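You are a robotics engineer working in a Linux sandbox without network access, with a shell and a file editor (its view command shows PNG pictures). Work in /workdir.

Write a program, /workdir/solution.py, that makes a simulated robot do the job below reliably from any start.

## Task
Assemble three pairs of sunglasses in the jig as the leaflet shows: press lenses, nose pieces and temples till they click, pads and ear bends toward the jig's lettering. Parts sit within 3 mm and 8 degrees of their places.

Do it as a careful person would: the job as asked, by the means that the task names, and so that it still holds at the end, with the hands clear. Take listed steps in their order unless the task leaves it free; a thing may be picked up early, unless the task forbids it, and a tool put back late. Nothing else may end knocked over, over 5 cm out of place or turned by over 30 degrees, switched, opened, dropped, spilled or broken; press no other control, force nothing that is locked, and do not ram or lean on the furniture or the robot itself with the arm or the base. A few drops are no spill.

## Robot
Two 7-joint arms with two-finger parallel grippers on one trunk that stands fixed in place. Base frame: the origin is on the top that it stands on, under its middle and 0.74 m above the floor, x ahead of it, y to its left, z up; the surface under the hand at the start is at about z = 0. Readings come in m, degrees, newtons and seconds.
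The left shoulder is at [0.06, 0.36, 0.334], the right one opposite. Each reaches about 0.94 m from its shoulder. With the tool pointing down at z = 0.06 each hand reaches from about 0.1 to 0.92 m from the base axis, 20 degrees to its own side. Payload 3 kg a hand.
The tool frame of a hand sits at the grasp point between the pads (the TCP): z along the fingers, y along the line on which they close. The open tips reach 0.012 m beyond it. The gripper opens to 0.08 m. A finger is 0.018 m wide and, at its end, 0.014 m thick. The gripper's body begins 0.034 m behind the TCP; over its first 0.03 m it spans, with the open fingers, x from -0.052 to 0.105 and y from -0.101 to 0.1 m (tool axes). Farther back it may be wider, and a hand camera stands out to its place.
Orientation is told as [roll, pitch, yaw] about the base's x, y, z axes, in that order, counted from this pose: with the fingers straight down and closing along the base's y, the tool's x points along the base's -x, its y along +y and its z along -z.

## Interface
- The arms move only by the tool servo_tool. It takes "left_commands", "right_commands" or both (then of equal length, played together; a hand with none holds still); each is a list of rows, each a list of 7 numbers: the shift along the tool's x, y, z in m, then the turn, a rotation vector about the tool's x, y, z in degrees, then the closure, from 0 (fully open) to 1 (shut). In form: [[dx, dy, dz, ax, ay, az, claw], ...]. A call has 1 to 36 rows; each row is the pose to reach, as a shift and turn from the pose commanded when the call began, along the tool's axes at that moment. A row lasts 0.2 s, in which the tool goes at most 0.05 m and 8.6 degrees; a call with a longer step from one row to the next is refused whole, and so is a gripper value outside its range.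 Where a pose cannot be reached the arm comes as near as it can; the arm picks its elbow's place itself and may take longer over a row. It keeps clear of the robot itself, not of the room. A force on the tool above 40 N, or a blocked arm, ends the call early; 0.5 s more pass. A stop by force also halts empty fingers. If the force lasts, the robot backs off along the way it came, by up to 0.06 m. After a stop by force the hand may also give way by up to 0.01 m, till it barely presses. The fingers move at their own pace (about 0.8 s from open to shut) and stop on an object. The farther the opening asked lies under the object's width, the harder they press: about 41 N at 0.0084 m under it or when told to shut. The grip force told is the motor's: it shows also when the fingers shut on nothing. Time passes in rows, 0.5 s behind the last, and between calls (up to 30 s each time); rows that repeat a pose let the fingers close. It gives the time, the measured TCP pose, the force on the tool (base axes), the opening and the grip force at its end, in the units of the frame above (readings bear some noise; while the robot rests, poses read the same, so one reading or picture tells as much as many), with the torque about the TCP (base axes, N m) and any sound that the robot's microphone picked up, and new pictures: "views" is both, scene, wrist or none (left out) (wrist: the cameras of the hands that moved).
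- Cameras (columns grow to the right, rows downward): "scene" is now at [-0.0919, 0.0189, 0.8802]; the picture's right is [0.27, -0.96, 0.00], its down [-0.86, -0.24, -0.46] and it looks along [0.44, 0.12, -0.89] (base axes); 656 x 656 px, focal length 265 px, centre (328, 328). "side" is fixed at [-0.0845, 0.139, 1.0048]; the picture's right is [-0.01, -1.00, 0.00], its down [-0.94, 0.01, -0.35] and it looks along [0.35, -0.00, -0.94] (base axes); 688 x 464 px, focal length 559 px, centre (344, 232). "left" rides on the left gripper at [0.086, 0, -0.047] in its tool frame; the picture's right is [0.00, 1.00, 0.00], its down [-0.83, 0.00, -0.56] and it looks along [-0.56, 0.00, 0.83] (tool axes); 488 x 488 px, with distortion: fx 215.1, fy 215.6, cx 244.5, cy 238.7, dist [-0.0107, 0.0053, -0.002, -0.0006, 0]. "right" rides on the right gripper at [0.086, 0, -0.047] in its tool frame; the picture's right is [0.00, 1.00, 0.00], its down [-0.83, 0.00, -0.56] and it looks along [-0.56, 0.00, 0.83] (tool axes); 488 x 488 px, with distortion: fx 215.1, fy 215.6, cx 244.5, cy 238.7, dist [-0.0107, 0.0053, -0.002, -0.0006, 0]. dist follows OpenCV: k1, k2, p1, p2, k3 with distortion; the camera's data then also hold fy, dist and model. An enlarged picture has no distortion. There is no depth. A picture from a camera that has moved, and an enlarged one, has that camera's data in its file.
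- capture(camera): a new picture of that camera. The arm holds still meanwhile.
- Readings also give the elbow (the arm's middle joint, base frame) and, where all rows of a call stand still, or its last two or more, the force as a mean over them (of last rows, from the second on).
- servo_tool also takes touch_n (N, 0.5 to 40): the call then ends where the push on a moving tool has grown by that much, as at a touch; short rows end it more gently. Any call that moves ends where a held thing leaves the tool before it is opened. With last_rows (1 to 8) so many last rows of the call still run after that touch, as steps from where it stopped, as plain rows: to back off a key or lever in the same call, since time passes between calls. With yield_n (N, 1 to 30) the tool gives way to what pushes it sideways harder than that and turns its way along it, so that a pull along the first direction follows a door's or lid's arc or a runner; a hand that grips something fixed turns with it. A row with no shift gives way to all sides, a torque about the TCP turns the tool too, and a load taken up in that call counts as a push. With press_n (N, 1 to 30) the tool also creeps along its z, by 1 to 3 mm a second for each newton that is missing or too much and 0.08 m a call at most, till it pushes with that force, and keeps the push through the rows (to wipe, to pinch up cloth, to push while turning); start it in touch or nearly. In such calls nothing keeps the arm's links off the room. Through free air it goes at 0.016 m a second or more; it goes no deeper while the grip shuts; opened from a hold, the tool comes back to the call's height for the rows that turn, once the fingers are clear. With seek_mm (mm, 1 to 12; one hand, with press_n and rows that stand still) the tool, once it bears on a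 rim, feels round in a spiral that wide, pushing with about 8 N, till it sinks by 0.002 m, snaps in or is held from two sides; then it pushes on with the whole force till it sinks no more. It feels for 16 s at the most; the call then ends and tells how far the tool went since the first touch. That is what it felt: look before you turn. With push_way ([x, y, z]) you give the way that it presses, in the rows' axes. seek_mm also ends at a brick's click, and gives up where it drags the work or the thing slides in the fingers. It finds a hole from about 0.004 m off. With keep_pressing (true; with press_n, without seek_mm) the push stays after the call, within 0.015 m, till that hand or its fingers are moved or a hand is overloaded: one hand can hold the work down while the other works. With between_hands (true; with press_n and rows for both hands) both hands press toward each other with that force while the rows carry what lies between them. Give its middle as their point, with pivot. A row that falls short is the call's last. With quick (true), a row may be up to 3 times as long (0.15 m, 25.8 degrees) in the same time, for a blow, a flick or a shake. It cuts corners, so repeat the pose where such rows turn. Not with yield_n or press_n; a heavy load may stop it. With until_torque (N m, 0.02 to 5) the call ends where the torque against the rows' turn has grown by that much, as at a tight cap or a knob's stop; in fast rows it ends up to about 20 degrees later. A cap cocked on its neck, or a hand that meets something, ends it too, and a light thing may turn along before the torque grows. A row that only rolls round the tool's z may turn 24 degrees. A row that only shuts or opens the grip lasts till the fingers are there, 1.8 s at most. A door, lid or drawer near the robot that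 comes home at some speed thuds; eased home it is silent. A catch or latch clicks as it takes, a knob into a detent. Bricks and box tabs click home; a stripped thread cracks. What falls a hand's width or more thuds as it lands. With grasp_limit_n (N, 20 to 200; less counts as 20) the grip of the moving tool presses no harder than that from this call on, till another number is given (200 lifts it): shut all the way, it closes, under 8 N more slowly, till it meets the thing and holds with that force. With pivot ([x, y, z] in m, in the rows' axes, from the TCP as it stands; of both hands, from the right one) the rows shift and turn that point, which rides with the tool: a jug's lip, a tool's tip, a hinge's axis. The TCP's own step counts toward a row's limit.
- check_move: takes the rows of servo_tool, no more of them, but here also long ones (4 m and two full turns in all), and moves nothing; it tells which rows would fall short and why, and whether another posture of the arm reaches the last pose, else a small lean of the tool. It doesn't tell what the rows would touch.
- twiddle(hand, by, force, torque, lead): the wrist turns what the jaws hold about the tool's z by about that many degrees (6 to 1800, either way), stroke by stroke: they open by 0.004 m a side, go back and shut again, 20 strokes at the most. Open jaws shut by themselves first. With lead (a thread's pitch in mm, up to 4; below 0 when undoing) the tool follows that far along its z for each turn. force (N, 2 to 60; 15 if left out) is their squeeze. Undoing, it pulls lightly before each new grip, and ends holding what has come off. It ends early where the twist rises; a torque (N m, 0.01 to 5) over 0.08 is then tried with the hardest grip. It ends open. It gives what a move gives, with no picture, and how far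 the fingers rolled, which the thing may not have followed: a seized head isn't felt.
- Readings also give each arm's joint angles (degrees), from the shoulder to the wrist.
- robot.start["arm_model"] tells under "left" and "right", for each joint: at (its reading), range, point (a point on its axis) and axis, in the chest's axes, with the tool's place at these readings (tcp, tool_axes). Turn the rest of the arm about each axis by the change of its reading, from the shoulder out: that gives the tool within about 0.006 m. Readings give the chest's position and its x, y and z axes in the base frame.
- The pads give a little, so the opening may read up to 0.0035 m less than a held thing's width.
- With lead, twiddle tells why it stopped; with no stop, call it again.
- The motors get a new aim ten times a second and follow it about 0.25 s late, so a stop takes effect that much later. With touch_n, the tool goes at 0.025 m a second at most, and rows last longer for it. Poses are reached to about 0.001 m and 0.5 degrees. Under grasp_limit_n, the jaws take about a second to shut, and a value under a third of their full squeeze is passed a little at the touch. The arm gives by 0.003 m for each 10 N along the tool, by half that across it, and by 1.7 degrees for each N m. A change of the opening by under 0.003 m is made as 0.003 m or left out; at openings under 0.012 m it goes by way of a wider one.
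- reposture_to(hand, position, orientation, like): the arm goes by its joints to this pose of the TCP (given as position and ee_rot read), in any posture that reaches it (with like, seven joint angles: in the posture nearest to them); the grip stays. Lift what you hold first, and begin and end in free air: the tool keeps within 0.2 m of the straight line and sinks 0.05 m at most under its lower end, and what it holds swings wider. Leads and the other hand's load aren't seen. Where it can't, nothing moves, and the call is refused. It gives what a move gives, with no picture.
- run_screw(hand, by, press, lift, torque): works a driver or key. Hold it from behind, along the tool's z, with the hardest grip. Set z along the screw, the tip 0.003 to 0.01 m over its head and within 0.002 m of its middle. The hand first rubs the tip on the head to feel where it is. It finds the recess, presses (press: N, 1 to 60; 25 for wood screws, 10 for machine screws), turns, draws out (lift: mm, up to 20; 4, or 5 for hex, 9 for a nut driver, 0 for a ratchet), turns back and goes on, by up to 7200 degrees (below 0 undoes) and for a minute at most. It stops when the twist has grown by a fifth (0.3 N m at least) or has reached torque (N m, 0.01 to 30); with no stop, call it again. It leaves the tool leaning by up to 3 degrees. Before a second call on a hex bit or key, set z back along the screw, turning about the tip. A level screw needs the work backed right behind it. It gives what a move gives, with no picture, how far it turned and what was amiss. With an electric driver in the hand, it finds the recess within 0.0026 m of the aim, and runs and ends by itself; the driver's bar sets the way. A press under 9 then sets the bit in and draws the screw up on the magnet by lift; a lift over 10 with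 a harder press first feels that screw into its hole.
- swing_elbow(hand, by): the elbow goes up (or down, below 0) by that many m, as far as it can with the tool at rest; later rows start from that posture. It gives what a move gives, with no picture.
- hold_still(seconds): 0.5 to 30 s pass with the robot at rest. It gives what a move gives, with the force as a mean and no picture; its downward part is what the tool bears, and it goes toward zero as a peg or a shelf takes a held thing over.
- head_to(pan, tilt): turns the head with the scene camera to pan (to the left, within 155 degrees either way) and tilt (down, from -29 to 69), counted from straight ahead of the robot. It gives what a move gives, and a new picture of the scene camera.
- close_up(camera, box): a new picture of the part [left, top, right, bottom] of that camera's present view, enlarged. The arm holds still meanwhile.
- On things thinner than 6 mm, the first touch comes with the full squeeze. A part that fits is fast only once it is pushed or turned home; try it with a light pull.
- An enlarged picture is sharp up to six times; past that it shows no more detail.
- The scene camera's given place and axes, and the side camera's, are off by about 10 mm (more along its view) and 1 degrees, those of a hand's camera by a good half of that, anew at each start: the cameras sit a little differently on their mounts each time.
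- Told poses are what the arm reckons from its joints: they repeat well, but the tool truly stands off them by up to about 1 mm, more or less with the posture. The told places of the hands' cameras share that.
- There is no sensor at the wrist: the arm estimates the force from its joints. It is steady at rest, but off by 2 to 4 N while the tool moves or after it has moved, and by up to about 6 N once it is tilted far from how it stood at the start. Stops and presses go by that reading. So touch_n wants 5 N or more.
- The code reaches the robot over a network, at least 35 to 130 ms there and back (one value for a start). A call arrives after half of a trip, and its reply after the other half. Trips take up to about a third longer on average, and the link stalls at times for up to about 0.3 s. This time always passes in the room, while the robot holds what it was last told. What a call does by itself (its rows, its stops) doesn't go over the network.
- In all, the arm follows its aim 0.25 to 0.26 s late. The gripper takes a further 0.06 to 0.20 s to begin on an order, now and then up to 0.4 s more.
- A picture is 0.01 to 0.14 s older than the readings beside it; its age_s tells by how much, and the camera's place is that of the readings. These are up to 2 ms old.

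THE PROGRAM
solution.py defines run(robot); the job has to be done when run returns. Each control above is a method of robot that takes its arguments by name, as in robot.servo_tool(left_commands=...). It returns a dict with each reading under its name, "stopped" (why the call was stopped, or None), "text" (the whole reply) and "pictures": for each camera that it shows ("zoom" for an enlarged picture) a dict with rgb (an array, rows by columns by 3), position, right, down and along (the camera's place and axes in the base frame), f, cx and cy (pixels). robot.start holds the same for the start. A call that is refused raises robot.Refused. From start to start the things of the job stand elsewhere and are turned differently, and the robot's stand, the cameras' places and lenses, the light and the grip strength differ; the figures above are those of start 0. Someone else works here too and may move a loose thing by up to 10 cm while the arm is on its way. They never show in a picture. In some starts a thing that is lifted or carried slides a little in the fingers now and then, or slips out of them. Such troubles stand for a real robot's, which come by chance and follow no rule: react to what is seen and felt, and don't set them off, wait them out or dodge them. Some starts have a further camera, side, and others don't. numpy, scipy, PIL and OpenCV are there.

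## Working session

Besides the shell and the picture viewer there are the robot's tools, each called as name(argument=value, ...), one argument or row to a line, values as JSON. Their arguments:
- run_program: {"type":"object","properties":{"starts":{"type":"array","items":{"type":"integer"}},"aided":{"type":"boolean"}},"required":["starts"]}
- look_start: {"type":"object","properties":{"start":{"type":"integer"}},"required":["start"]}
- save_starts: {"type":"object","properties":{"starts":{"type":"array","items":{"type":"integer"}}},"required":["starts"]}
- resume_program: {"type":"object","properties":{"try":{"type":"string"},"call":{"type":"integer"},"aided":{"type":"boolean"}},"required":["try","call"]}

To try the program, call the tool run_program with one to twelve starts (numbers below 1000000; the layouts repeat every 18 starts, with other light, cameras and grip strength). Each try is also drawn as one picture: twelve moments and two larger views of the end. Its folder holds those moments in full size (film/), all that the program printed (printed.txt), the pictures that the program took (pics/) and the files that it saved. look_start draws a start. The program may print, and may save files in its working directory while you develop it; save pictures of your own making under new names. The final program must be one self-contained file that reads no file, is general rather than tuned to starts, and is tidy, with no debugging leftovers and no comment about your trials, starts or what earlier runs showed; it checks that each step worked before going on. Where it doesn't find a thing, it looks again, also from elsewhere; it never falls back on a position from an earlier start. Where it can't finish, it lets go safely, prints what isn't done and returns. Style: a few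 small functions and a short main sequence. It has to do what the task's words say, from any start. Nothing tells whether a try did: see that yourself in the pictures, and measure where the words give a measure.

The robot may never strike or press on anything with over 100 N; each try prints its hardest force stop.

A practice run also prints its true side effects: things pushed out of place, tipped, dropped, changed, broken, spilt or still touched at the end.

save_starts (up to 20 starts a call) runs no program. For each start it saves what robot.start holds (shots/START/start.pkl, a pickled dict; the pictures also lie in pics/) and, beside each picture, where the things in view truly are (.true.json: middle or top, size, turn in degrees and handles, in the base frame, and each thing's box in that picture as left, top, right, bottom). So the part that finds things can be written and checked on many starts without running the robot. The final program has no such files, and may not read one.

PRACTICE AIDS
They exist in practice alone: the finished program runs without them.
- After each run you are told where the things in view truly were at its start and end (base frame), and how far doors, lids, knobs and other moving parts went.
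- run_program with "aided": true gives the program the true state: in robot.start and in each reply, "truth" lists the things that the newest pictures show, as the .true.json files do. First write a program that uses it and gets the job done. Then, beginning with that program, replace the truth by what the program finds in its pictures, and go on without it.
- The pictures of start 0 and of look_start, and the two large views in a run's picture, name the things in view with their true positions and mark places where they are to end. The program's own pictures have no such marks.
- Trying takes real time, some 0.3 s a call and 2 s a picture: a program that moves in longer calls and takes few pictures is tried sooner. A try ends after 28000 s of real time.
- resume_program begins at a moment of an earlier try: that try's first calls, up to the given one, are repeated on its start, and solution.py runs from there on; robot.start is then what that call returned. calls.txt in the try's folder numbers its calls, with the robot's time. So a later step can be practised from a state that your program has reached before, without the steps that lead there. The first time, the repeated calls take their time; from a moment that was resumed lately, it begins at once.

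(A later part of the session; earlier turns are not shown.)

```bash
cd /workdir && ls && wc -l src/*.py dev/*.py && cat build.sh
```

```text
build.sh
dev
pics
runs
shots
solution.py
src
start0
tmp
    81 src/10_geometry.py
   167 src/20_shapes.py
   243 src/30_vision.py
   177 src/40_parts.py
   223 src/50_arm.py
   158 src/60_plan.py
   206 src/70_cell.py
   519 src/80_job.py
    43 dev/ba.py
    41 dev/base0.py
    37 dev/collect.py
    21 dev/data.py
     8 dev/ed.py
    19 dev/exp1.py
     9 dev/exp2.py
   142 dev/geo.py
   129 dev/hooks.py
   124 dev/mot.py
  1774 dev/sol.py
    78 dev/tools.py
  4199 total
#!/bin/bash
# build.sh [dev]: joins src/*.py into sol.py (for offline tests) and, with an argument, into solution.py
cd /workdir; cat src/*.py > dev/sol.py
[ "$1" = final ] && cp dev/sol.py solution.py
[ "$1" = dev ] && cat dev/sol.py dev/hooks.py > solution.py
exit 0
```

```bash
cd /workdir && cat src/80_job.py
```

```text
# ---------------------------------------------------------------- taking and placing

Pick = namedtuple('Pick', 'twin grip stop')
Way = namedtuple('Way', 'grip goal stop')
ABOVE, BACK, ALOFT = shift(z=5), shift(z=-60), shift(420, 0, 480)


def approach_with(room, pose, kind, grip, joints_before):
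    return room.approach(pose, hand_boxes(grip.width, grip.opening), joints_before, kind.box, pose @ inv(grip.pose))


def spares_palm(kind, grip):
    return clearance(ALOFT @ [grip.pose], hand_boxes(0, 0)[:5], apply(ALOFT, kind.cloud))[0] > 0


def can_pass(grip, second):
    """Tells whether a second hand can come to a gripped part, and the first one leave it, without their touching."""
    pose, steps = inv(grip.pose) @ second.pose, np.linspace(np.eye(4), BACK, 5)
    giver = apply(ALOFT, hand_cloud(round(grip.width), round(grip.opening), 5))
    return clearance(ALOFT @ [*pose @ steps, *inv(steps) @ pose], hand_boxes(second.width, second.opening), giver).min() > 6


class Move:
    """Plans how to bring a part to one of some poses, with one of some leans. A rough move may let it turn."""

    def __init__(self, cell, part, goals, leans, costs=0, rough=False):
        self.cell, self.part, self.kind, self.goals, self.leans, self.rough = cell, part, part.kind, goals, leans, rough
        self.costs = costs + norm(twist(leans), axis=1)[:, None] / 8
        self.room, self.seconds = cache(lambda arm: cell.room(arm, part)), cache(self.second_grips)

    def ends(self, arm, grip):
        """The goals tipped by each lean of the hand, as low as before, and rough costs of them."""
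        tipped = self.goals @ (grip.pose @ self.leans @ inv(grip.pose))[:, None]
        tipped[..., 2, 3] += lowest(self.goals, self.kind.hull) - lowest(tipped, self.kind.hull)
        costs = self.costs + reach_estimate(arm, tipped @ grip.pose) + (np.inf if grip.rough > self.rough else 0)
        return costs.ravel(), tipped.reshape(-1, 4, 4)

    def way(self, arm, grip, joints_before):
        """The cheapest (cost, Way) on which an arm sets the part down."""
        def price(goal):
            offer = approach_with(self.room(arm), ABOVE @ goal @ grip.pose, self.kind, grip, joints_before)
            return offer and (offer[0], Way(grip, goal, offer[1]))

        costs, goals = self.ends(arm, grip)
        return cheapest([(costs[k], [goals[k]]) for k in np.argsort(costs)[:40]], price, 2)

    def may_pass(self):
        return self.part.pose[2, 2] < .5 and self.kind is not NOSE and not self.rough

    def second_grips(self, arm):
        """The (cost, Way) pairs that an arm has if the part is passed to it, the cheapest first."""
        offers = [self.way(arm, grip, arm.parked) for grip in self.kind.grips if spares_palm(self.kind, grip)]
        return sorted([(6 + cost + way.grip.cost, way) for cost, way in filter(None, offers)], key=first)

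    def onward(self, arm, grip, joints_before):
        """The cheapest (cost, Way) from a grip. A part that is not upright may go by the other hand."""
        offer = self.way(arm, grip, joints_before)
        if not offer and self.may_pass():
            offer = next((offer for offer in self.seconds(self.cell.other(arm)) if can_pass(grip, offer[1].grip)), None)
        return offer

    def pick(self):
        """The best way to take the part for this move, or None."""
        def hope(arm, grip):
            passes = self.seconds(self.cell.other(arm))[:1] if self.may_pass() else []
            return min([self.ends(arm, grip)[0].min(), *map(first, passes)])

        def price(arm, twin, grip):
            start = approach_with(self.room(arm), part.pose @ twin @ grip.pose, kind, grip, arm.joints)
            end = start and spares_palm(kind, grip) and self.onward(arm, grip, start[1].joints)
            return end and (start[0] + end[0] - hope(arm, grip), Pick(twin, grip, start[1]))

        part, kind = self.part, self.kind
        rough = part.rough_grips() if self.rough or self.may_pass() else []
        choices = product(self.cell.arms, [*product(kind.twins, kind.grips), *product([np.eye(4)], rough)])
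        options = [(grip.cost + self.cell.switch_cost(arm) + reach_estimate(arm, part.pose @ twin @ grip.pose), (arm, twin, grip))
                   for arm, (twin, grip) in choices]
        best = cheapest([(cost + hope(arm, grip), (arm, twin, grip)) for cost, (arm, twin, grip) in options if cost < np.inf],
                        price, 6)


def spot(cell, arm, part, spread, blockers):
    """The pose of a part as it is seen from just before it."""
    kind = part.kind
    picture = arm.snap(part.middle(), kind.shape.radius + 15, [*cell.blockers(part), *blockers])
    pose = fit(kind.shape, part.pose, [picture], spread, max(kind.grain, .35))
    seen = merit(kind, pose, [picture]) > kind.sure / 2 and norm(apply(pose, kind.shape.middle) - part.middle()) < 3.5 * spread[0]
    return pose if seen else None


def close_on(arm, part, grip, goal):
    """Shuts the fingers on a part, near the tool pose of a grip. Tells whether they hold it."""
    arm.jaws(0, grasp_limit_n=part.kind.force)
    if -max(2.5, grip.width / (3 if grip.rough else 4.5)) < arm.width - grip.width < 2.5:
        x, _, z = place(inv(goal) @ arm.pose)
        arm.held, arm.grip = part, grip._replace(pose=grip.pose @ shift(x, 0, z), width=arm.width)
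    return bool(arm.held)


def take(cell, part, pick):
    """Grips a part and lifts it. A lens lies lower if it is upside down."""
    arm, grip = pick.stop.arm, pick.grip
    cell.go(pick.stop)
    arm.jaws(grip.opening)
    if (pose := spot(cell, arm, part, (1, 1, .5, .5, .5, 1.5, 0), [])) is None:
        raise Gone(part, 'is no longer where it was')
    goal = pose @ pick.twin @ grip.pose
    if arm.lower(shift(z=-1.2 * part.may_be_flipped()) @ goal) > part.kind.slack + 1.2 * part.may_be_flipped() or not close_on(arm, part, grip, goal):
        arm.failures.append(goal)
        arm.release(grip.opening)
    arm.rise(pick.stop.hover[2, 3])
    if not arm.held:
        raise Mishap(f'the fingers missed a {part.kind.name}')


def let_go(arm, stop):
    """Opens the fingers and rises. A part that clings to a pad is taken down again and peeled off."""
    low, cloud = arm.pose, arm.held.cloud() if arm.held else None
    for _ in range(4):
        arm.release(arm.grip.opening)
        arm.rise(stop.hover[2, 3])
        if cloud is None or clearance(arm.pose[None], hand_boxes(0, 0), cloud)[0] < 1:
            return
        arm.jaws(0)
        if arm.width < 1.5:
            return
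        arm.lower(low)
        arm.release(arm.width + 6)
        arm.play(low @ shift(z=2) @ turns('z', (8, 15, 8, 0, -8, -15, -8, 0)))


def seeming_shift(shape, pose, picture):
    """How far off a thing seems in a picture, as a motion in the base frame. It is nothing where it is unclear."""
    grain = .55 if shape is JIG else .3
    seen = fit(shape, pose, [picture], (1.2, 1.2, .5, .15, .15, .3, 0), grain)
    return seen @ inv(pose) if support(shape, seen, picture, grain) > .3 else np.eye(4)


def measure_hold(arm, others=()):
    """Finds how the held part lies in the fingers."""
    part, kind = arm.held, arm.held.kind
    pictures = [arm.snap(part.middle(), kind.shape.radius + 8), *others]
    poses = [fit(kind.shape, part.pose, pictures, spread, kind.grain / 1.5, arm.grip.pose)
             for spread in ((1, .5, .5, .4, 1.5, 1, 0), (3, .5, 3, 1.5, 8, 2, 0))]
    marks = [merit(kind, pose, pictures) for pose in poses]
    part.pose = poses[int(marks[1] > 1.15 * marks[0])]
    arm.grip = arm.grip._replace(pose=inv(part.pose) @ arm.pose)


def line_up(cell, goal):
    """Measures the held part, and the jig or a lens's front, from above a goal. Returns the goal as found.

    A temple is also seen from the side."""
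    arm, part, others = cell.arm, cell.arm.held, []
    fronts = [(front.kind.shape, front.pose) for front in cell.parts if front.seat and front.kind in FRONT.values()
              and part.kind in LENS.values() and norm(place(front.pose - goal)) < 40]
    picture = arm.snap(place(goal), 115, [*cell.blockers(), (part.kind.shape, part.pose)])
    error = seeming_shift(*[*fronts, (JIG, cell.jig)][0], picture)
    if part.stands():
        others.append(cell.glance(place(part.pose), 115, arm.pose[:3, 1]))
        others[0].camera = error @ inv(seeming_shift(JIG, cell.jig, others[0])) @ others[0].camera
    if not arm.grip.rough:
        measure_hold(arm, others)
    return error @ goal


def check_side(cell):
    """Holds a lens edge-on before the parked hand's camera, where its bow tells which way up it is."""
    arm, other, lens = cell.arm, cell.other(cell.arm), cell.arm.held
    shown = frame(place(other.pose @ other.camera)) @ turn('yz', 29, -45 * np.sign(other.base[1])) @ shift(400)
    poses = [pose for pose in shown @ yaws(90) @ arm.grip.pose if abs(pose[:3, 1] @ shown[:3, 0]) < .5]
    offer = cheapest([(reach_estimate(arm, pose), (pose, pose, arm.joints)) for pose in poses], cell.room(arm).posture)
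    if not offer:
        raise Mishap(f'a {lens.kind.name} cannot be shown to the camera')
    cell.go(offer[1])
    bows = []
    for tilt in turns('y', range(-9, 10, 3)):
        arm.glide(shown @ tilt @ inv(shown) @ offer[1].pose)
        picture = other.snap(lens.middle(), 40, [arm.outline()])
        pose = fit(lens.kind.shape, lens.pose, [picture], (1.5, 1.5, 1.5, 2, 2, 1, 0), .25)
        bows.append(bow(picture, frame(place(pose), shown[:3, :3]), .75 * arm.width / 2))
    lens.may_have_tumbled = False
    arm.grip = arm.grip._replace(pose=lens.kind.flips[int(min(bows)[1] < 0)] @ arm.grip.pose)
    lens.pose = arm.pose @ inv(arm.grip.pose)


def meeting(cell, second):
    """Stops high above the table at which the idle hand comes to a second grip on the held part."""
    arms, grips = (cell.arm, cell.other(cell.arm)), np.array([cell.arm.grip.pose, second.pose])
    rooms = [cell.room(arm, cell.arm.held) for arm in arms]
    across = Rotation.align_vectors([(0, -arms[0].base[1], 0)], [grips[0, :3, 2] - grips[1, :3, 2]])[0].as_matrix()
    grips = frame(axes=across) @ shift(*-place(grips).mean(0)) @ grips

    def price(poses):
        offers = [room.posture(pose, pose @ BACK, room.arm.joints) for room, pose in zip(rooms, poses)]
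        return all(offers) and (sum(map(first, offers)), [stop for _, stop in offers])

    options = [ALOFT @ roll @ grips for roll in turns('y', range(0, 360, 20))]
    if offer := cheapest([(2 * poses[:, 2, 2].sum(), [poses]) for poses in options], price, 18):
        return offer[1]
    raise Mishap('the hands cannot meet')


def hand_over(cell, second):
    """Passes the held part to the other hand."""
    part, (giving, taking) = cell.arm.held, meeting(cell, second)
    giver, taker = giving.arm, taking.arm
    cell.go(giving)
    giver.glide(giving.pose)
    measure_hold(giver)
    try:
        taker.jaws(second.opening)
        travel(taking, cell.room(taker))
        pose = spot(cell, taker, part, (2, 2, 2, 1, 1, 1, 0), [giver.outline()])
        if pose is None or np.abs(twist(inv(taking.pose) @ pose @ second.pose)).max() > 10:
            raise Mishap(f'a {part.kind.name} has turned in the fingers')
        if taker.glide(pose @ second.pose, 3, touch_n=8)['stopped'] or not close_on(taker, part, second, pose @ second.pose):
            raise Mishap(f'a {part.kind.name} could not be passed on')
        cell.arm, giver.held = taker, None
    finally:
        idle = cell.other(cell.arm)
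        idle.release(giver.grip.opening if idle is giver else second.opening)
        idle.glide(idle.aim @ BACK, 4)
        cell.park(idle)


def set_on(cell, way, gap):
    """Lowers the held part until it touches within a gap above its goal. Returns the stop that served."""
    arm, kind, (_, goal, stop) = cell.arm, cell.arm.held.kind, way
    cell.go(stop)
    for _ in range(3):
        pose = line_up(cell, goal) @ arm.grip.pose
        if np.abs(twist(inv(stop.pose) @ ABOVE @ pose)).max() > 8:
            if not (offer := approach_with(cell.room(arm), ABOVE @ pose, kind, arm.grip, arm.joints)):
                break
            cell.go(stop := offer[1])
            continue
        try:
            if arm.lower(shift(z=-2) @ pose) < gap + 2:
                return stop
        except Gone as gone:
            if gone.part.pose[2, 3] - goal[2, 3] < gap and not gone.part.stands():
                return stop
            raise
        arm.rise(stop.hover[2, 3])
    arm.failures.append(stop.pose)
    raise Mishap(f'a {kind.name} does not go down')


def deliver(move, gap):
    """Brings the held part to a goal of a move, in this hand or the other. Returns the stop at which it touches."""
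    cell = move.cell
    offer = move.onward(cell.arm, cell.arm.grip, cell.arm.joints)
    if not offer:
        raise Mishap(f'a {move.kind.name} cannot be set down as it is held')
    if offer[1].stop.arm is not cell.arm:
        hand_over(cell, offer[1].grip)
    cell.arm.snapped = False
    return set_on(cell, offer[1], gap)


def ground_plan(cell, part, height):
    """The places of all that reaches above a height round a part, to be searched."""
    points = np.vstack([cell.room(arm, part).points for arm in cell.arms])
    return KDTree(points[(points[:, 2] > height) & (points[:, 2] < 200), :2])


def site_costs(cell, part, middles):
    """How awkward some places would be for a part: far off, hard to reach or hemmed in."""
    costs = (1, .5) @ np.sort([reach_estimate(arm, frame(middles) @ DOWN) for arm in cell.arms], 0)
    for height, wanted, weight in ((0, 60, 1.5), (10, 55, 4), (40, 150, 6)):
        costs += weight * np.maximum(0, 1 - ground_plan(cell, part, height).query(middles[:, :2])[0] / wanted)
    return costs + norm(middles - part.middle(), axis=1) / 500


def move_aside(cell, part):
    """A move to a free place on the table, as upright as can be and leaning no more than lets the part fall into place."""
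    kind, low, chosen = part.kind, ground_plan(cell, part, 0), []
    leans = np.array([0, *np.outer((10, 20, 30, 40, 55), (-1, 1)).flat])
    spots = cell.jig @ [shift(x, y) @ yaw for x, y, yaw in product(range(-245, 240, 40), range(-380, 500, 40), yaws(45))]
    for rest in kind.rests:
        lying = rest @ shift(*-kind.shape.middle)
        x, y, z = apply(lying, kind.cloud).T
        steadiness = max(0, np.degrees(np.arctan(min(np.ptp(x), np.ptp(y)) / 2 / (z.mean() - z.min()))) - 5)
        goals = spots @ shift(z=-z.min()) @ lying
        goals = goals[low.query(apply(goals, kind.cloud[::15])[..., :2], distance_upper_bound=30)[0].min(1) > 28]
        costs = site_costs(cell, part, apply(goals, kind.shape.middle)[:, 0]) + angle(rest[:3, 2], UP) / 6
        chosen += [(goals[k], np.where(abs(leans) > steadiness, np.inf, costs[k])) for k in np.argsort(costs)[:48]]
    goals, costs = map(np.array, zip(*chosen))
    return Move(cell, part, goals, turns('y', leans), costs.T, True)


def set_aside(cell, part):
    """Moves a part to a free place from where it is easy to take."""
    move = move_aside(cell, part)
    if not (pick := move.pick()):
        return nudge(cell, part)
    take(cell, part, pick)
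    let_go(cell.arm, deliver(move, 8))


def fingertips(cell, point, tilts):
    """Yields (cost, arm, pose) for the ways to bring shut fingertips down on a point."""
    present = level(cell.arm.aim @ DOWN, 0)
    for arm, yaw, tilt in product(cell.arms, yaws(30), tilts):
        pose = frame(point, (present @ yaw)[:3, :3]) @ turn('y', tilt) @ DOWN @ shift(5.5 * np.sign(tilt), 0, -12)
        cost = abs(tilt) / 8 + norm(twist(inv(arm.pose) @ pose)[3:]) / 100 + cell.switch_cost(arm)
        yield cost + reach_estimate(arm, pose), arm, pose


def press_home(cell, part, spot):
    """Presses on a part with the shut fingertips, above a spot. Tells whether it clicked."""
    room = cache(lambda arm: cell.room(arm, part))
    ways = fingertips(cell, spot + UP * part.kind.cloud[:, 2].max(), range(-30, 31, 15))
    offer = cheapest([(cost, (arm, ABOVE @ pose)) for cost, arm, pose in ways],
                     lambda arm, pose: room(arm).approach(pose, hand_boxes(0, 0), arm.joints))
    if not offer:
        raise Mishap(f'a {part.kind.name} cannot be pressed where it lies')
    stop, arm = offer[1], offer[1].arm
    arm.jaws(0)
    cell.go(stop)
    arm.snapped = False
    if arm.lower(shift(z=-7) @ stop.pose) > 5.7 or not arm.press():
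        arm.failures.append(stop.pose)
    arm.rise(stop.hover[2, 3])
    return arm.snapped


def strokes(cell, part):
    """Yields (cost, start, way) for fingertips that shove a part a short way, where nothing holds it back."""
    cloud, others = part.cloud(), [(other.kind.shape, other.pose) for other in cell.parts if other is not part]
    heights, low = relief([(STATION, cell.jig), *cell.blockers(part), *others]), cloud[:, 2].min()
    ways = np.vstack([oval(0, 0, 0, length, length, count=18) for length in (40, 65)])
    for way, cost in zip(ways, site_costs(cell, part, part.middle() + ways)):
        gaps = heights(cloud + np.linspace(0, way, 25)[:, None]).min(1)
        for height in np.linspace(low + 1, cloud[:, 2].max() - 2.5, 4) if gaps.min() > gaps[0] - 1 else []:
            rear = min(cloud[cloud[:, 2] > height + 1.5], key=way.dot)
            aside = abs(np.cross(unit(way), rear - part.middle())[2])
            yield cost + aside / 10 + (height - low) / 15, np.r_[rear[:2], height] - 17 * unit(way), way + 5 * unit(way)


def nudge(cell, part):
    """Shoves a part that cannot be gripped where it lies."""
    room, hand = cache(cell.room), hand_boxes(0, 0)

    def price(arm, pose, way):
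        poses = frame(np.linspace(0, way, 8)) @ pose
        if clearance(poses, hand, room(arm, part).points).min() > .5 and room(arm, part).approach(poses[-1], hand, arm.joints):
            offer = room(arm).approach(pose, hand, arm.joints)
            return offer and (offer[0], (offer[1], way))

    offer = cheapest([(cost + more, (arm, pose, way)) for cost, start, way in strokes(cell, part)
                      for more, arm, pose in fingertips(cell, start, range(-45, 46, 15))], price)
    if not offer:
        raise Mishap(f'a {part.kind.name} cannot be moved from where it lies')
    stop, way = offer[1]
    stop.arm.jaws(0)
    cell.go(stop)
    stop.arm.failures.append(stop.pose)
    if stop.arm.lower(stop.pose) < 2:
        stop.arm.glide(frame(way) @ stop.pose, 3, touch_n=10)
        part.pose = frame(.85 * place(stop.arm.pose - stop.pose)) @ part.pose
    stop.arm.rise(stop.hover[2, 3])


# ---------------------------------------------------------------- the job

def seat_pose(cell, seat):
    return cell.jig @ shift(*seat.place)


def loose(cell, kind=None):
    return [part for part in cell.parts if kind in (part.kind, None) and not part.seat]


def in_the_way(cell, part, goal, margin=5):
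    """The loose parts that lie on a part, or within a margin of where it is to go. A front would wall small ones in."""
    here, there = KDTree(part.cloud()[:, :2]), KDTree(apply(goal, part.kind.cloud)[:, :2])

    def hinders(other):
        points = other.cloud()
        gaps, nearest = here.query(points[:, :2])
        covers = (gaps < 1.5).any() and np.median((points[:, 2] - part.cloud()[nearest, 2])[gaps < 1.5]) > 0
        walled = part.kind in FRONT.values() and other.kind not in FRONT.values()
        return there.query(points[:, :2])[0].min() < margin + 15 * walled or covers and not part.stands()

    return [other for other in loose(cell) if other is not part and not other.stands() and hinders(other)]


def misfit(part, goal):
    """How far any point of a part is from where it would be at a pose."""
    return min(norm(apply(part.pose @ twin, part.kind.cloud) - apply(goal, part.kind.cloud), axis=1).max()
               for twin in part.kind.twins)


def measure(cell, part):
    if not part.stands() and not cell.inspect(part):
        raise Gone(part, 'is no longer where it was')


def make_fast(cell, part, seat):
    """Checks a front in its nest, or presses another part until it clicks. One that will not may be upside down."""
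    goal, clicks = seat_pose(cell, seat), part.kind not in FRONT.values()
    if not (clicks and press_home(cell, part, place(goal))):
        measure(cell, part)
        if misfit(part, goal) > 3.5:
            raise Mishap(f'a {part.kind.name} does not lie on its seat')
        if clicks and not press_home(cell, part, place(goal)):
            part.pose = part.pose @ NOSE.flips[part.kind is NOSE]
            raise Mishap(f'a {part.kind.name} did not click')
    part.pose, part.seat = goal, seat


def insert(cell, part, seat, move, pick):
    """Carries a part to its seat and makes it fast."""
    take(cell, part, pick)
    if part.may_be_flipped():
        check_side(cell)
    stop, arm = deliver(move, part.kind.gap), cell.arm
    if part.stands() and not arm.press():
        arm.rise(stop.hover[2, 3])
        raise Mishap(f'a {part.kind.name} did not click')
    let_go(arm, stop)
    if arm.snapped and part.kind not in FRONT.values():
        part.pose, part.seat = seat_pose(cell, seat), seat
    else:
        make_fast(cell, part, seat)


def work_on(cell, seat):
    """Fills a seat, or does what has to be done before it can be filled."""
    if not loose(cell, seat.kind):
        return cell.search()
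    goal = seat_pose(cell, seat)
    part = min(loose(cell, seat.kind),
               key=lambda part: (misfit(part, goal) > 10, part.tries // 2, len(in_the_way(cell, part, goal))))
    part.tries += 1
    hindrances = in_the_way(cell, part, goal)
    if not hindrances:
        measure(cell, part)
        if misfit(part, goal) < 3.5 and part.tries % 2:
            return make_fast(cell, part, seat)
        move = Move(cell, part, goal[None], turns('x', part.kind.leans))
        if pick := move.pick():
            return insert(cell, part, seat, move, pick)
        hindrances = in_the_way(cell, part, goal, 30) + in_the_way(cell, part, part.pose, 15) * (part.tries > 1)
    if hindrances:
        part = min(hindrances, key=lambda other: other.tries)
        part.tries += 1
        measure(cell, part)
    set_aside(cell, part)


def free_hand(cell):
    """Lays the held part in a free place, or as a last resort straight down."""
    arm = cell.arm
    for _ in range(3):
        if arm.held:
            try:
                let_go(arm, deliver(move_aside(cell, arm.held), 8))
            except Gone:
                raise
            except Mishap:
                arm.rise(arm.pose[2, 3] + 20)
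    if arm.held:
        stop = Stop(arm, arm.pose, arm.pose, arm.joints)
        arm.lower(shift(z=-arm.held.cloud()[:, 2].min()) @ arm.pose)
        let_go(arm, stop)


def recover(cell, mishap):
    """Frees the hand after a mishap, and looks for a part that has gone."""
    try:
        cell.arm.rise(cell.arm.pose[2, 3] + 20)
        free_hand(cell)
    except Gone as gone:
        mishap = gone
    if isinstance(mishap, Gone):
        cell.parts.remove(mishap.part)
        cell.search(mishap.part.middle())


def open_seats(cell, seats):
    return [seat for seat in seats if seat not in [part.seat for part in cell.parts]]


def do_step(cell, seats):
    """Fills the seats of one of the leaflet's steps, those first that nothing is in the way of."""
    tries = Counter()

    def trouble(seat):
        goal = seat_pose(cell, seat)
        return tries[seat] // 3 + min([len(in_the_way(cell, part, goal)) for part in loose(cell, seat.kind)], default=9)

    while open_seats(cell, seats):
        seat = min(open_seats(cell, seats), key=trouble)
        tries[seat] += 1
        if tries[seat] > 15:
            raise Mishap(f'gave up on a {seat.kind.name}')
        try:
            work_on(cell, seat)
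        except Mishap as mishap:
            print(f'Trying again: {mishap}.')
            recover(cell, mishap)


def run(robot):
    cell = Cell(robot)
    try:
        cell.prepare()
        for seats in STEPS:
            do_step(cell, seats)
    except Mishap as mishap:
        print(f'Stopped: {mishap}.')
    undone = [f'{seat.kind.name} of the {seat.colour} pair' for seats in STEPS for seat in open_seats(cell, seats)]
    print('Not done: ' + ', '.join(undone) if undone else 'All three pairs are assembled.')
    with suppress(Mishap):
        cell.park(cell.arm)
```

```bash
cd /workdir && cat src/10_geometry.py src/20_shapes.py
```

```text
"""Assemble three pairs of sunglasses in the jig.

Lengths are in mm, angles in degrees, and poses are 4x4 matrices in the base frame.
"""
from collections import Counter, namedtuple
from contextlib import suppress
from dataclasses import dataclass
from functools import cache
from itertools import islice, product
from operator import itemgetter

import cv2
import numpy as np
from scipy import fft
from scipy.optimize import least_squares
from scipy.spatial import ConvexHull, KDTree
from scipy.spatial.transform import Rotation

inv, norm, first = np.linalg.inv, np.linalg.norm, itemgetter(0)
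rng = np.random.default_rng(0)


# ---------------------------------------------------------------- poses

def frame(place=(0, 0, 0), axes=np.eye(3)):
    pose = np.zeros(np.shape(place)[:-1] + (4, 4))
    pose[..., :3, :3], pose[..., :3, 3], pose[..., 3, 3] = axes, place, 1
    return pose


def shift(x=0, y=0, z=0):
    return frame((x, y, z))


def turn(axes, *angles):
    return frame(axes=Rotation.from_euler(axes, np.squeeze(angles), degrees=True).as_matrix())


def turns(axis, angles):
    return np.array([turn(axis, angle) for angle in angles])


def twist(pose):
    """A pose as six numbers: its shift and its rotation vector."""
    angles = Rotation.from_matrix(pose[..., :3, :3]).as_rotvec(degrees=True)
    return np.concatenate([pose[..., :3, 3], angles], -1)


def untwist(six):
    six = np.array(six, float)
    return frame(six[..., :3], Rotation.from_rotvec(six[..., 3:], degrees=True).as_matrix())


def apply(pose, points):
    return np.atleast_2d(points) @ np.swapaxes(pose[..., :3, :3], -1, -2) + pose[..., None, :3, 3]


def unit(vectors):
    return vectors / (norm(vectors, axis=-1, keepdims=True) + 1e-12)


def place(pose):
    return pose[..., :3, 3]


def angle(a, b):
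    return np.degrees(np.arccos(np.clip(unit(a) @ unit(b), -1, 1)))


def lowest(poses, points):
    return (poses[..., 2, :3] @ points.T).min(-1) + poses[..., 2, 3]


def level(pose, height):
    """A pose with its tilt taken out, at a height."""
    return shift(*place(pose)[:2], height) @ turn('z', np.degrees(np.arctan2(pose[1, 0], pose[0, 0])))


UP, DOWN = np.array([0, 0, 1]), turn('y', 180)


# ---------------------------------------------------------------- shapes

def rectangle(x, y, z, half_x, half_y):
    return np.array([(x + i * half_x, y + j * half_y, z) for i, j in ((-1, -1), (1, -1), (1, 1), (-1, 1))])


def oval(x, y, z, half_x, half_y, power=2, offset=0, count=40):
    """A superellipse, moved outward by an offset."""
    angles = np.arange(count) * 2 * np.pi / count
    ray = np.c_[np.cos(angles), np.sin(angles)]
    rim = ray / norm(ray, power, axis=1)[:, None] * (half_x, half_y)
    outward = unit(np.sign(ray) * np.abs(ray) ** (power - 1) / (half_x, half_y))
    return np.c_[rim + offset * outward + (x, y), np.full(count, z)]


def solid(rings):
    """Closes a stack of rings at both ends. A list of rings that ends as it began is closed already."""
    rings = np.array(rings, float)
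    caps = np.broadcast_to(rings.mean(1, keepdims=True), rings.shape)
    return np.concatenate([caps[:1], rings, caps[-1:]])


def box(x0, x1, y0, y1, z0, z1):
    return solid([rectangle((x0 + x1) / 2, (y0 + y1) / 2, z, abs(x1 - x0) / 2, abs(y1 - y0) / 2) for z in (z0, z1)])


def lathe(x, y, profile, count=20):
    return [oval(x, y, z, radius, radius, count=count) for radius, z in profile]


class Shape:
    """The surface of a rigid thing, made of stacks of rings."""

    def __init__(self, *stacks):
        quads, edges = [], []
        for stack in map(np.array, stacks):
            a, d = stack[:-1], stack[1:]
            b, c = np.roll(a, -1, 1), np.roll(d, -1, 1)
            normal = unit(np.cross(c - a, d - b))
            quads.append(np.stack([a, b, c, d, normal], 2).reshape(-1, 5, 3))
            for end, axis in ((b, 0), (d, 1)):
                edges.append(np.stack([a, end, normal, np.roll(normal, 1, axis)], 2).reshape(-1, 4, 3))
        self.quads, self.edges = np.vstack(quads), np.vstack(edges)
        triangles = np.vstack([self.quads[:, [0, 1, 2]], self.quads[:, [0, 2, 3]]])
        areas = norm(np.cross(triangles[:, 1] - triangles[:, 0], triangles[:, 2] - triangles[:, 0]), axis=1) / 2
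        self.triangles = triangles[areas > 1e-6]
        corners = self.quads[:, 0]
        self.middle = (corners.min(0) + corners.max(0)) / 2
        self.radius = norm(corners - self.middle, axis=1).max()

    def cloud(self, step):
        """Points about a step apart on the surface."""
        points = []
        for a, b, c, d, _ in self.quads:
            u = np.linspace(0, 1, int(max(norm(b - a), norm(c - d)) / step) + 2)[:, None, None]
            v = np.linspace(0, 1, int(max(norm(d - a), norm(c - b)) / step) + 2)[:, None]
            points.append(((a + (b - a) * u) * (1 - v) + (d + (c - d) * u) * v).reshape(-1, 3))
        points = np.vstack(points)
        return points[np.unique(np.round(points / step), axis=0, return_index=True)[1]]

    def hides(self, points, eye):
        """Tells which points lie behind this shape as seen from the eye."""
        rays = self.triangles - eye
        rays = rays[np.linalg.det(rays) < -1e-6]
        sight = points - eye
        weights = inv(rays.transpose(0, 2, 1)).astype(np.float32) @ sight.T.astype(np.float32)
        return ((weights.min(1) > -1e-6) & (weights.sum(1) > 1 + 0.2 / norm(sight, axis=1))).any(0)

    def outline(self, eye, count):
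        """Points on the creases and contours that the eye sees, and the edges' directions there."""
        start, end, left, right = self.edges.transpose(1, 0, 2)
        facing = [((eye - start) * normal).sum(1) > 0 for normal in (left, right)]
        seen = (facing[0] != facing[1]) | (facing[0] & ((left * right).sum(1) < 0.8))
        start, along = start[seen], (end - start)[seen]
        lengths = np.r_[0, np.cumsum(norm(along, axis=1))]
        marks = (np.arange(count) + 0.5) / count * lengths[-1]
        k = np.searchsorted(lengths, marks) - 1
        points = start[k] + unit(along[k]) * (marks - lengths[k])[:, None]
        seen = ~self.hides(points, eye)
        return points[seen], unit(along[k])[seen]

    def skin(self, eye, count):
        """Points on the faces that the eye sees, evenly spread over its view."""
        views = np.maximum(-np.linalg.det(self.triangles - eye), 0)
        k = np.searchsorted(np.cumsum(views), (np.arange(count) + 0.5) / count * views.sum())
        points = (self.triangles[k] * rng.dirichlet((2, 2, 2), count)[:, :, None]).sum(1)
        return points[~self.hides(points, eye)]


def front_shape(lens):
    """Face down on z = 0, brow toward +x."""
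    rim = [(3.2, 0), (4, 1.1), (4, 5.5), (3.3, 6.4), (1.5, 6.4), (.3, 4.7), (.3, 2.6), (-1.3, 2.6), (-1.3, 0), (3.2, 0)]
    socket = [(0, 6.5, 5), (12.4, 6.5, 5), (12.4, 4.55, 3.05), (10.9, 3.15, 1.65), (3, 3.15, 1.65)]
    return Shape(*[[oval(0, y, z, *lens, offset) for offset, z in rim] for y in (-33, 33)],
                 *[solid([rectangle(8, y, *level) for level in socket]) for y in (-66.5, 66.5)],
                 box(4, 12, -12, 12, 1.5, 5.4), solid(lathe(8, 0, [(1.8, 4), (1.8, 9.8), (.9, 10.8)], 12)))


def lens_shape(lens):
    """The lower side of its edge on z = 0, bulging downward."""
    half_x, half_y, power = lens
    levels = [(.01, -1.9), (.6, -1.25), (1, 0), (1, 2), (.6, .75), (.01, .1)]
    return Shape([oval(0, 0, z, half_x * size, half_y * size, power) for size, z in levels])


def nose_shape():
    """The middle of its hub at the origin, pads toward -x."""
    hub = lathe(0, 0, [(5.5, -4.8), (5.5, 4.8), (3.2, 4.8), (2, 3.6), (2, -3.6), (3.2, -4.8), (5.5, -4.8)])
    pad = [(-4.8, .6), (-4.2, 0), (4.2, 0), (4.8, .6)]
    return Shape(hub, *[apply(turn('z', -17.6 * side),
                              solid([oval(-10.2, 3.6 * side, z, 7.1 - cut, 1.72 - cut, 8, 0, 16) for z, cut in pad]))
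                        for side in (-1, 1)])


def temple_shape():
    """Upright, its shoulder at the origin, the ear bend toward -x."""
    shaft = [(0, 0, 4.8), (0, 24, 4.8), (0, 60, 3.45), (0, 88, 3), (-4, 101, 3.4), (-12.5, 116, 4.6),
             (-25, 133, 5.4), (-30, 138.2, 2.6)]
    return Shape(solid([rectangle(x, 0, z, half, 2) for x, z, half in shaft]), box(-5.2, 5.2, -2.3, 2.3, 3.2, 6.4),
                 solid([rectangle(0, 0, z, 3 - cut, 1.5 - cut) for z, cut in ((-6.6, .8), (-5.6, 0), (0, 0))]))


def finger_solids(opening):
    """Both fingers in the tool frame: pad, backing and shank."""
    tip = [(-5.5, 8.8), (8.7, 8.8), (10.6, 7.9), (12, 5.5)]
    sections = [[(z, half, inner, outer) for z, half in tip] for inner, outer in ((0, 9.5), (9.5, 14.5))]
    sections.append([(-37, 10.5, 17.8, 27), (-24, 10, 17.8, 26.7), (-5.5, 8.8, 8.4, 15.7)])
    return [solid([rectangle(0, side * (opening + inner + outer) / 2, z, half, (outer - inner) / 2)
                   for z, half, inner, outer in section]) for section in sections for side in (-1, 1)]


def jig_solids():
    """The jig's plate with its three nests, its lettering toward -x."""
    solids = [box(-117.4, 117.4, -97.4, 97.4, 0, 8)]
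    for row in ROWS.values():
        solids.append(box(row - 16, row + 18, -76, 76, 8, 13))
        for side in (-1, 1):
            end = shift(row + 8) @ turn('z', 90 - 90 * side)
            walls = [[rectangle(0, 77 - half, z, 12, half) for z, half in ((8, 2.6), (17.4, 2.6), (20.4, 1.35))]]
            walls += [[rectangle(x * (12 - half), 68.2, z, half, 3.8) for z, half in ((8, 2.6), (17.4, 2.6), (20.4, 1.3))]
                      for x in (-1, 1)]
            solids += [apply(end, solid(rings)) for rings in walls + [lathe(0, 88, [(6, 8), (6, 8.5)])]]
    return solids


def tray_solids():
    """The trays and the temple rack beside the jig."""
    solids = [box(-111.5, 111.5, 130, 269, 0, 6), box(-111.5, 111.5, -323, -128, 0, 6), box(-123, 123, 313, 356, 0, 6)]
    for row in ROWS.values():
        solids += [box(row - 11, row + 11, 134, 266, 6, 18), box(row - 13, row + 13, -306, -282, 6, 12)]
        solids += [solid(lathe(row, y, [(11, 6), (11, 22)])) for y in (-160, -232)]
    return solids


ROWS = {'cream': -72, 'red': 0, 'black': 72}
LENSES = {'cream': (17, 24, 2), 'red': (22.5, 22.5, 2), 'black': (19, 24, 3.9)}
RACK = [shift(x, 335, 12.5) @ turn('z', -90) @ turn('y', -3) for x in range(-100, 101, 40)]
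JIG = Shape(*jig_solids())
NESTS = Shape(*[box(row - 10, row + 12, -55, 55, 12.9, 13) for row in ROWS.values()])
HOLDERS = Shape(*[box(x - 7, x + 7, 325, 345, 6, 32) for x in place(np.array(RACK))[:, 0]])
STATION = Shape(*jig_solids(), *tray_solids())
SHEET = Shape(solid([rectangle(0, 0, 0, 1, 215), rectangle(152, 0, 264, 1, 215)]))
LEAFLET = Shape(solid([rectangle(86, 0, 0, 87, 220), rectangle(163, 0, 268, 10, 220)]))
SURROUNDINGS = Shape(box(-140, 130, -700, -445, 0, 8), box(-115, 115, -700, -465, 0, 170),
                     box(130, 370, -900, -500, 0, 275), box(365, 366, -900, 610, 0, 1000),
                     box(-700, 365, 610, 611, 0, 1000))
```

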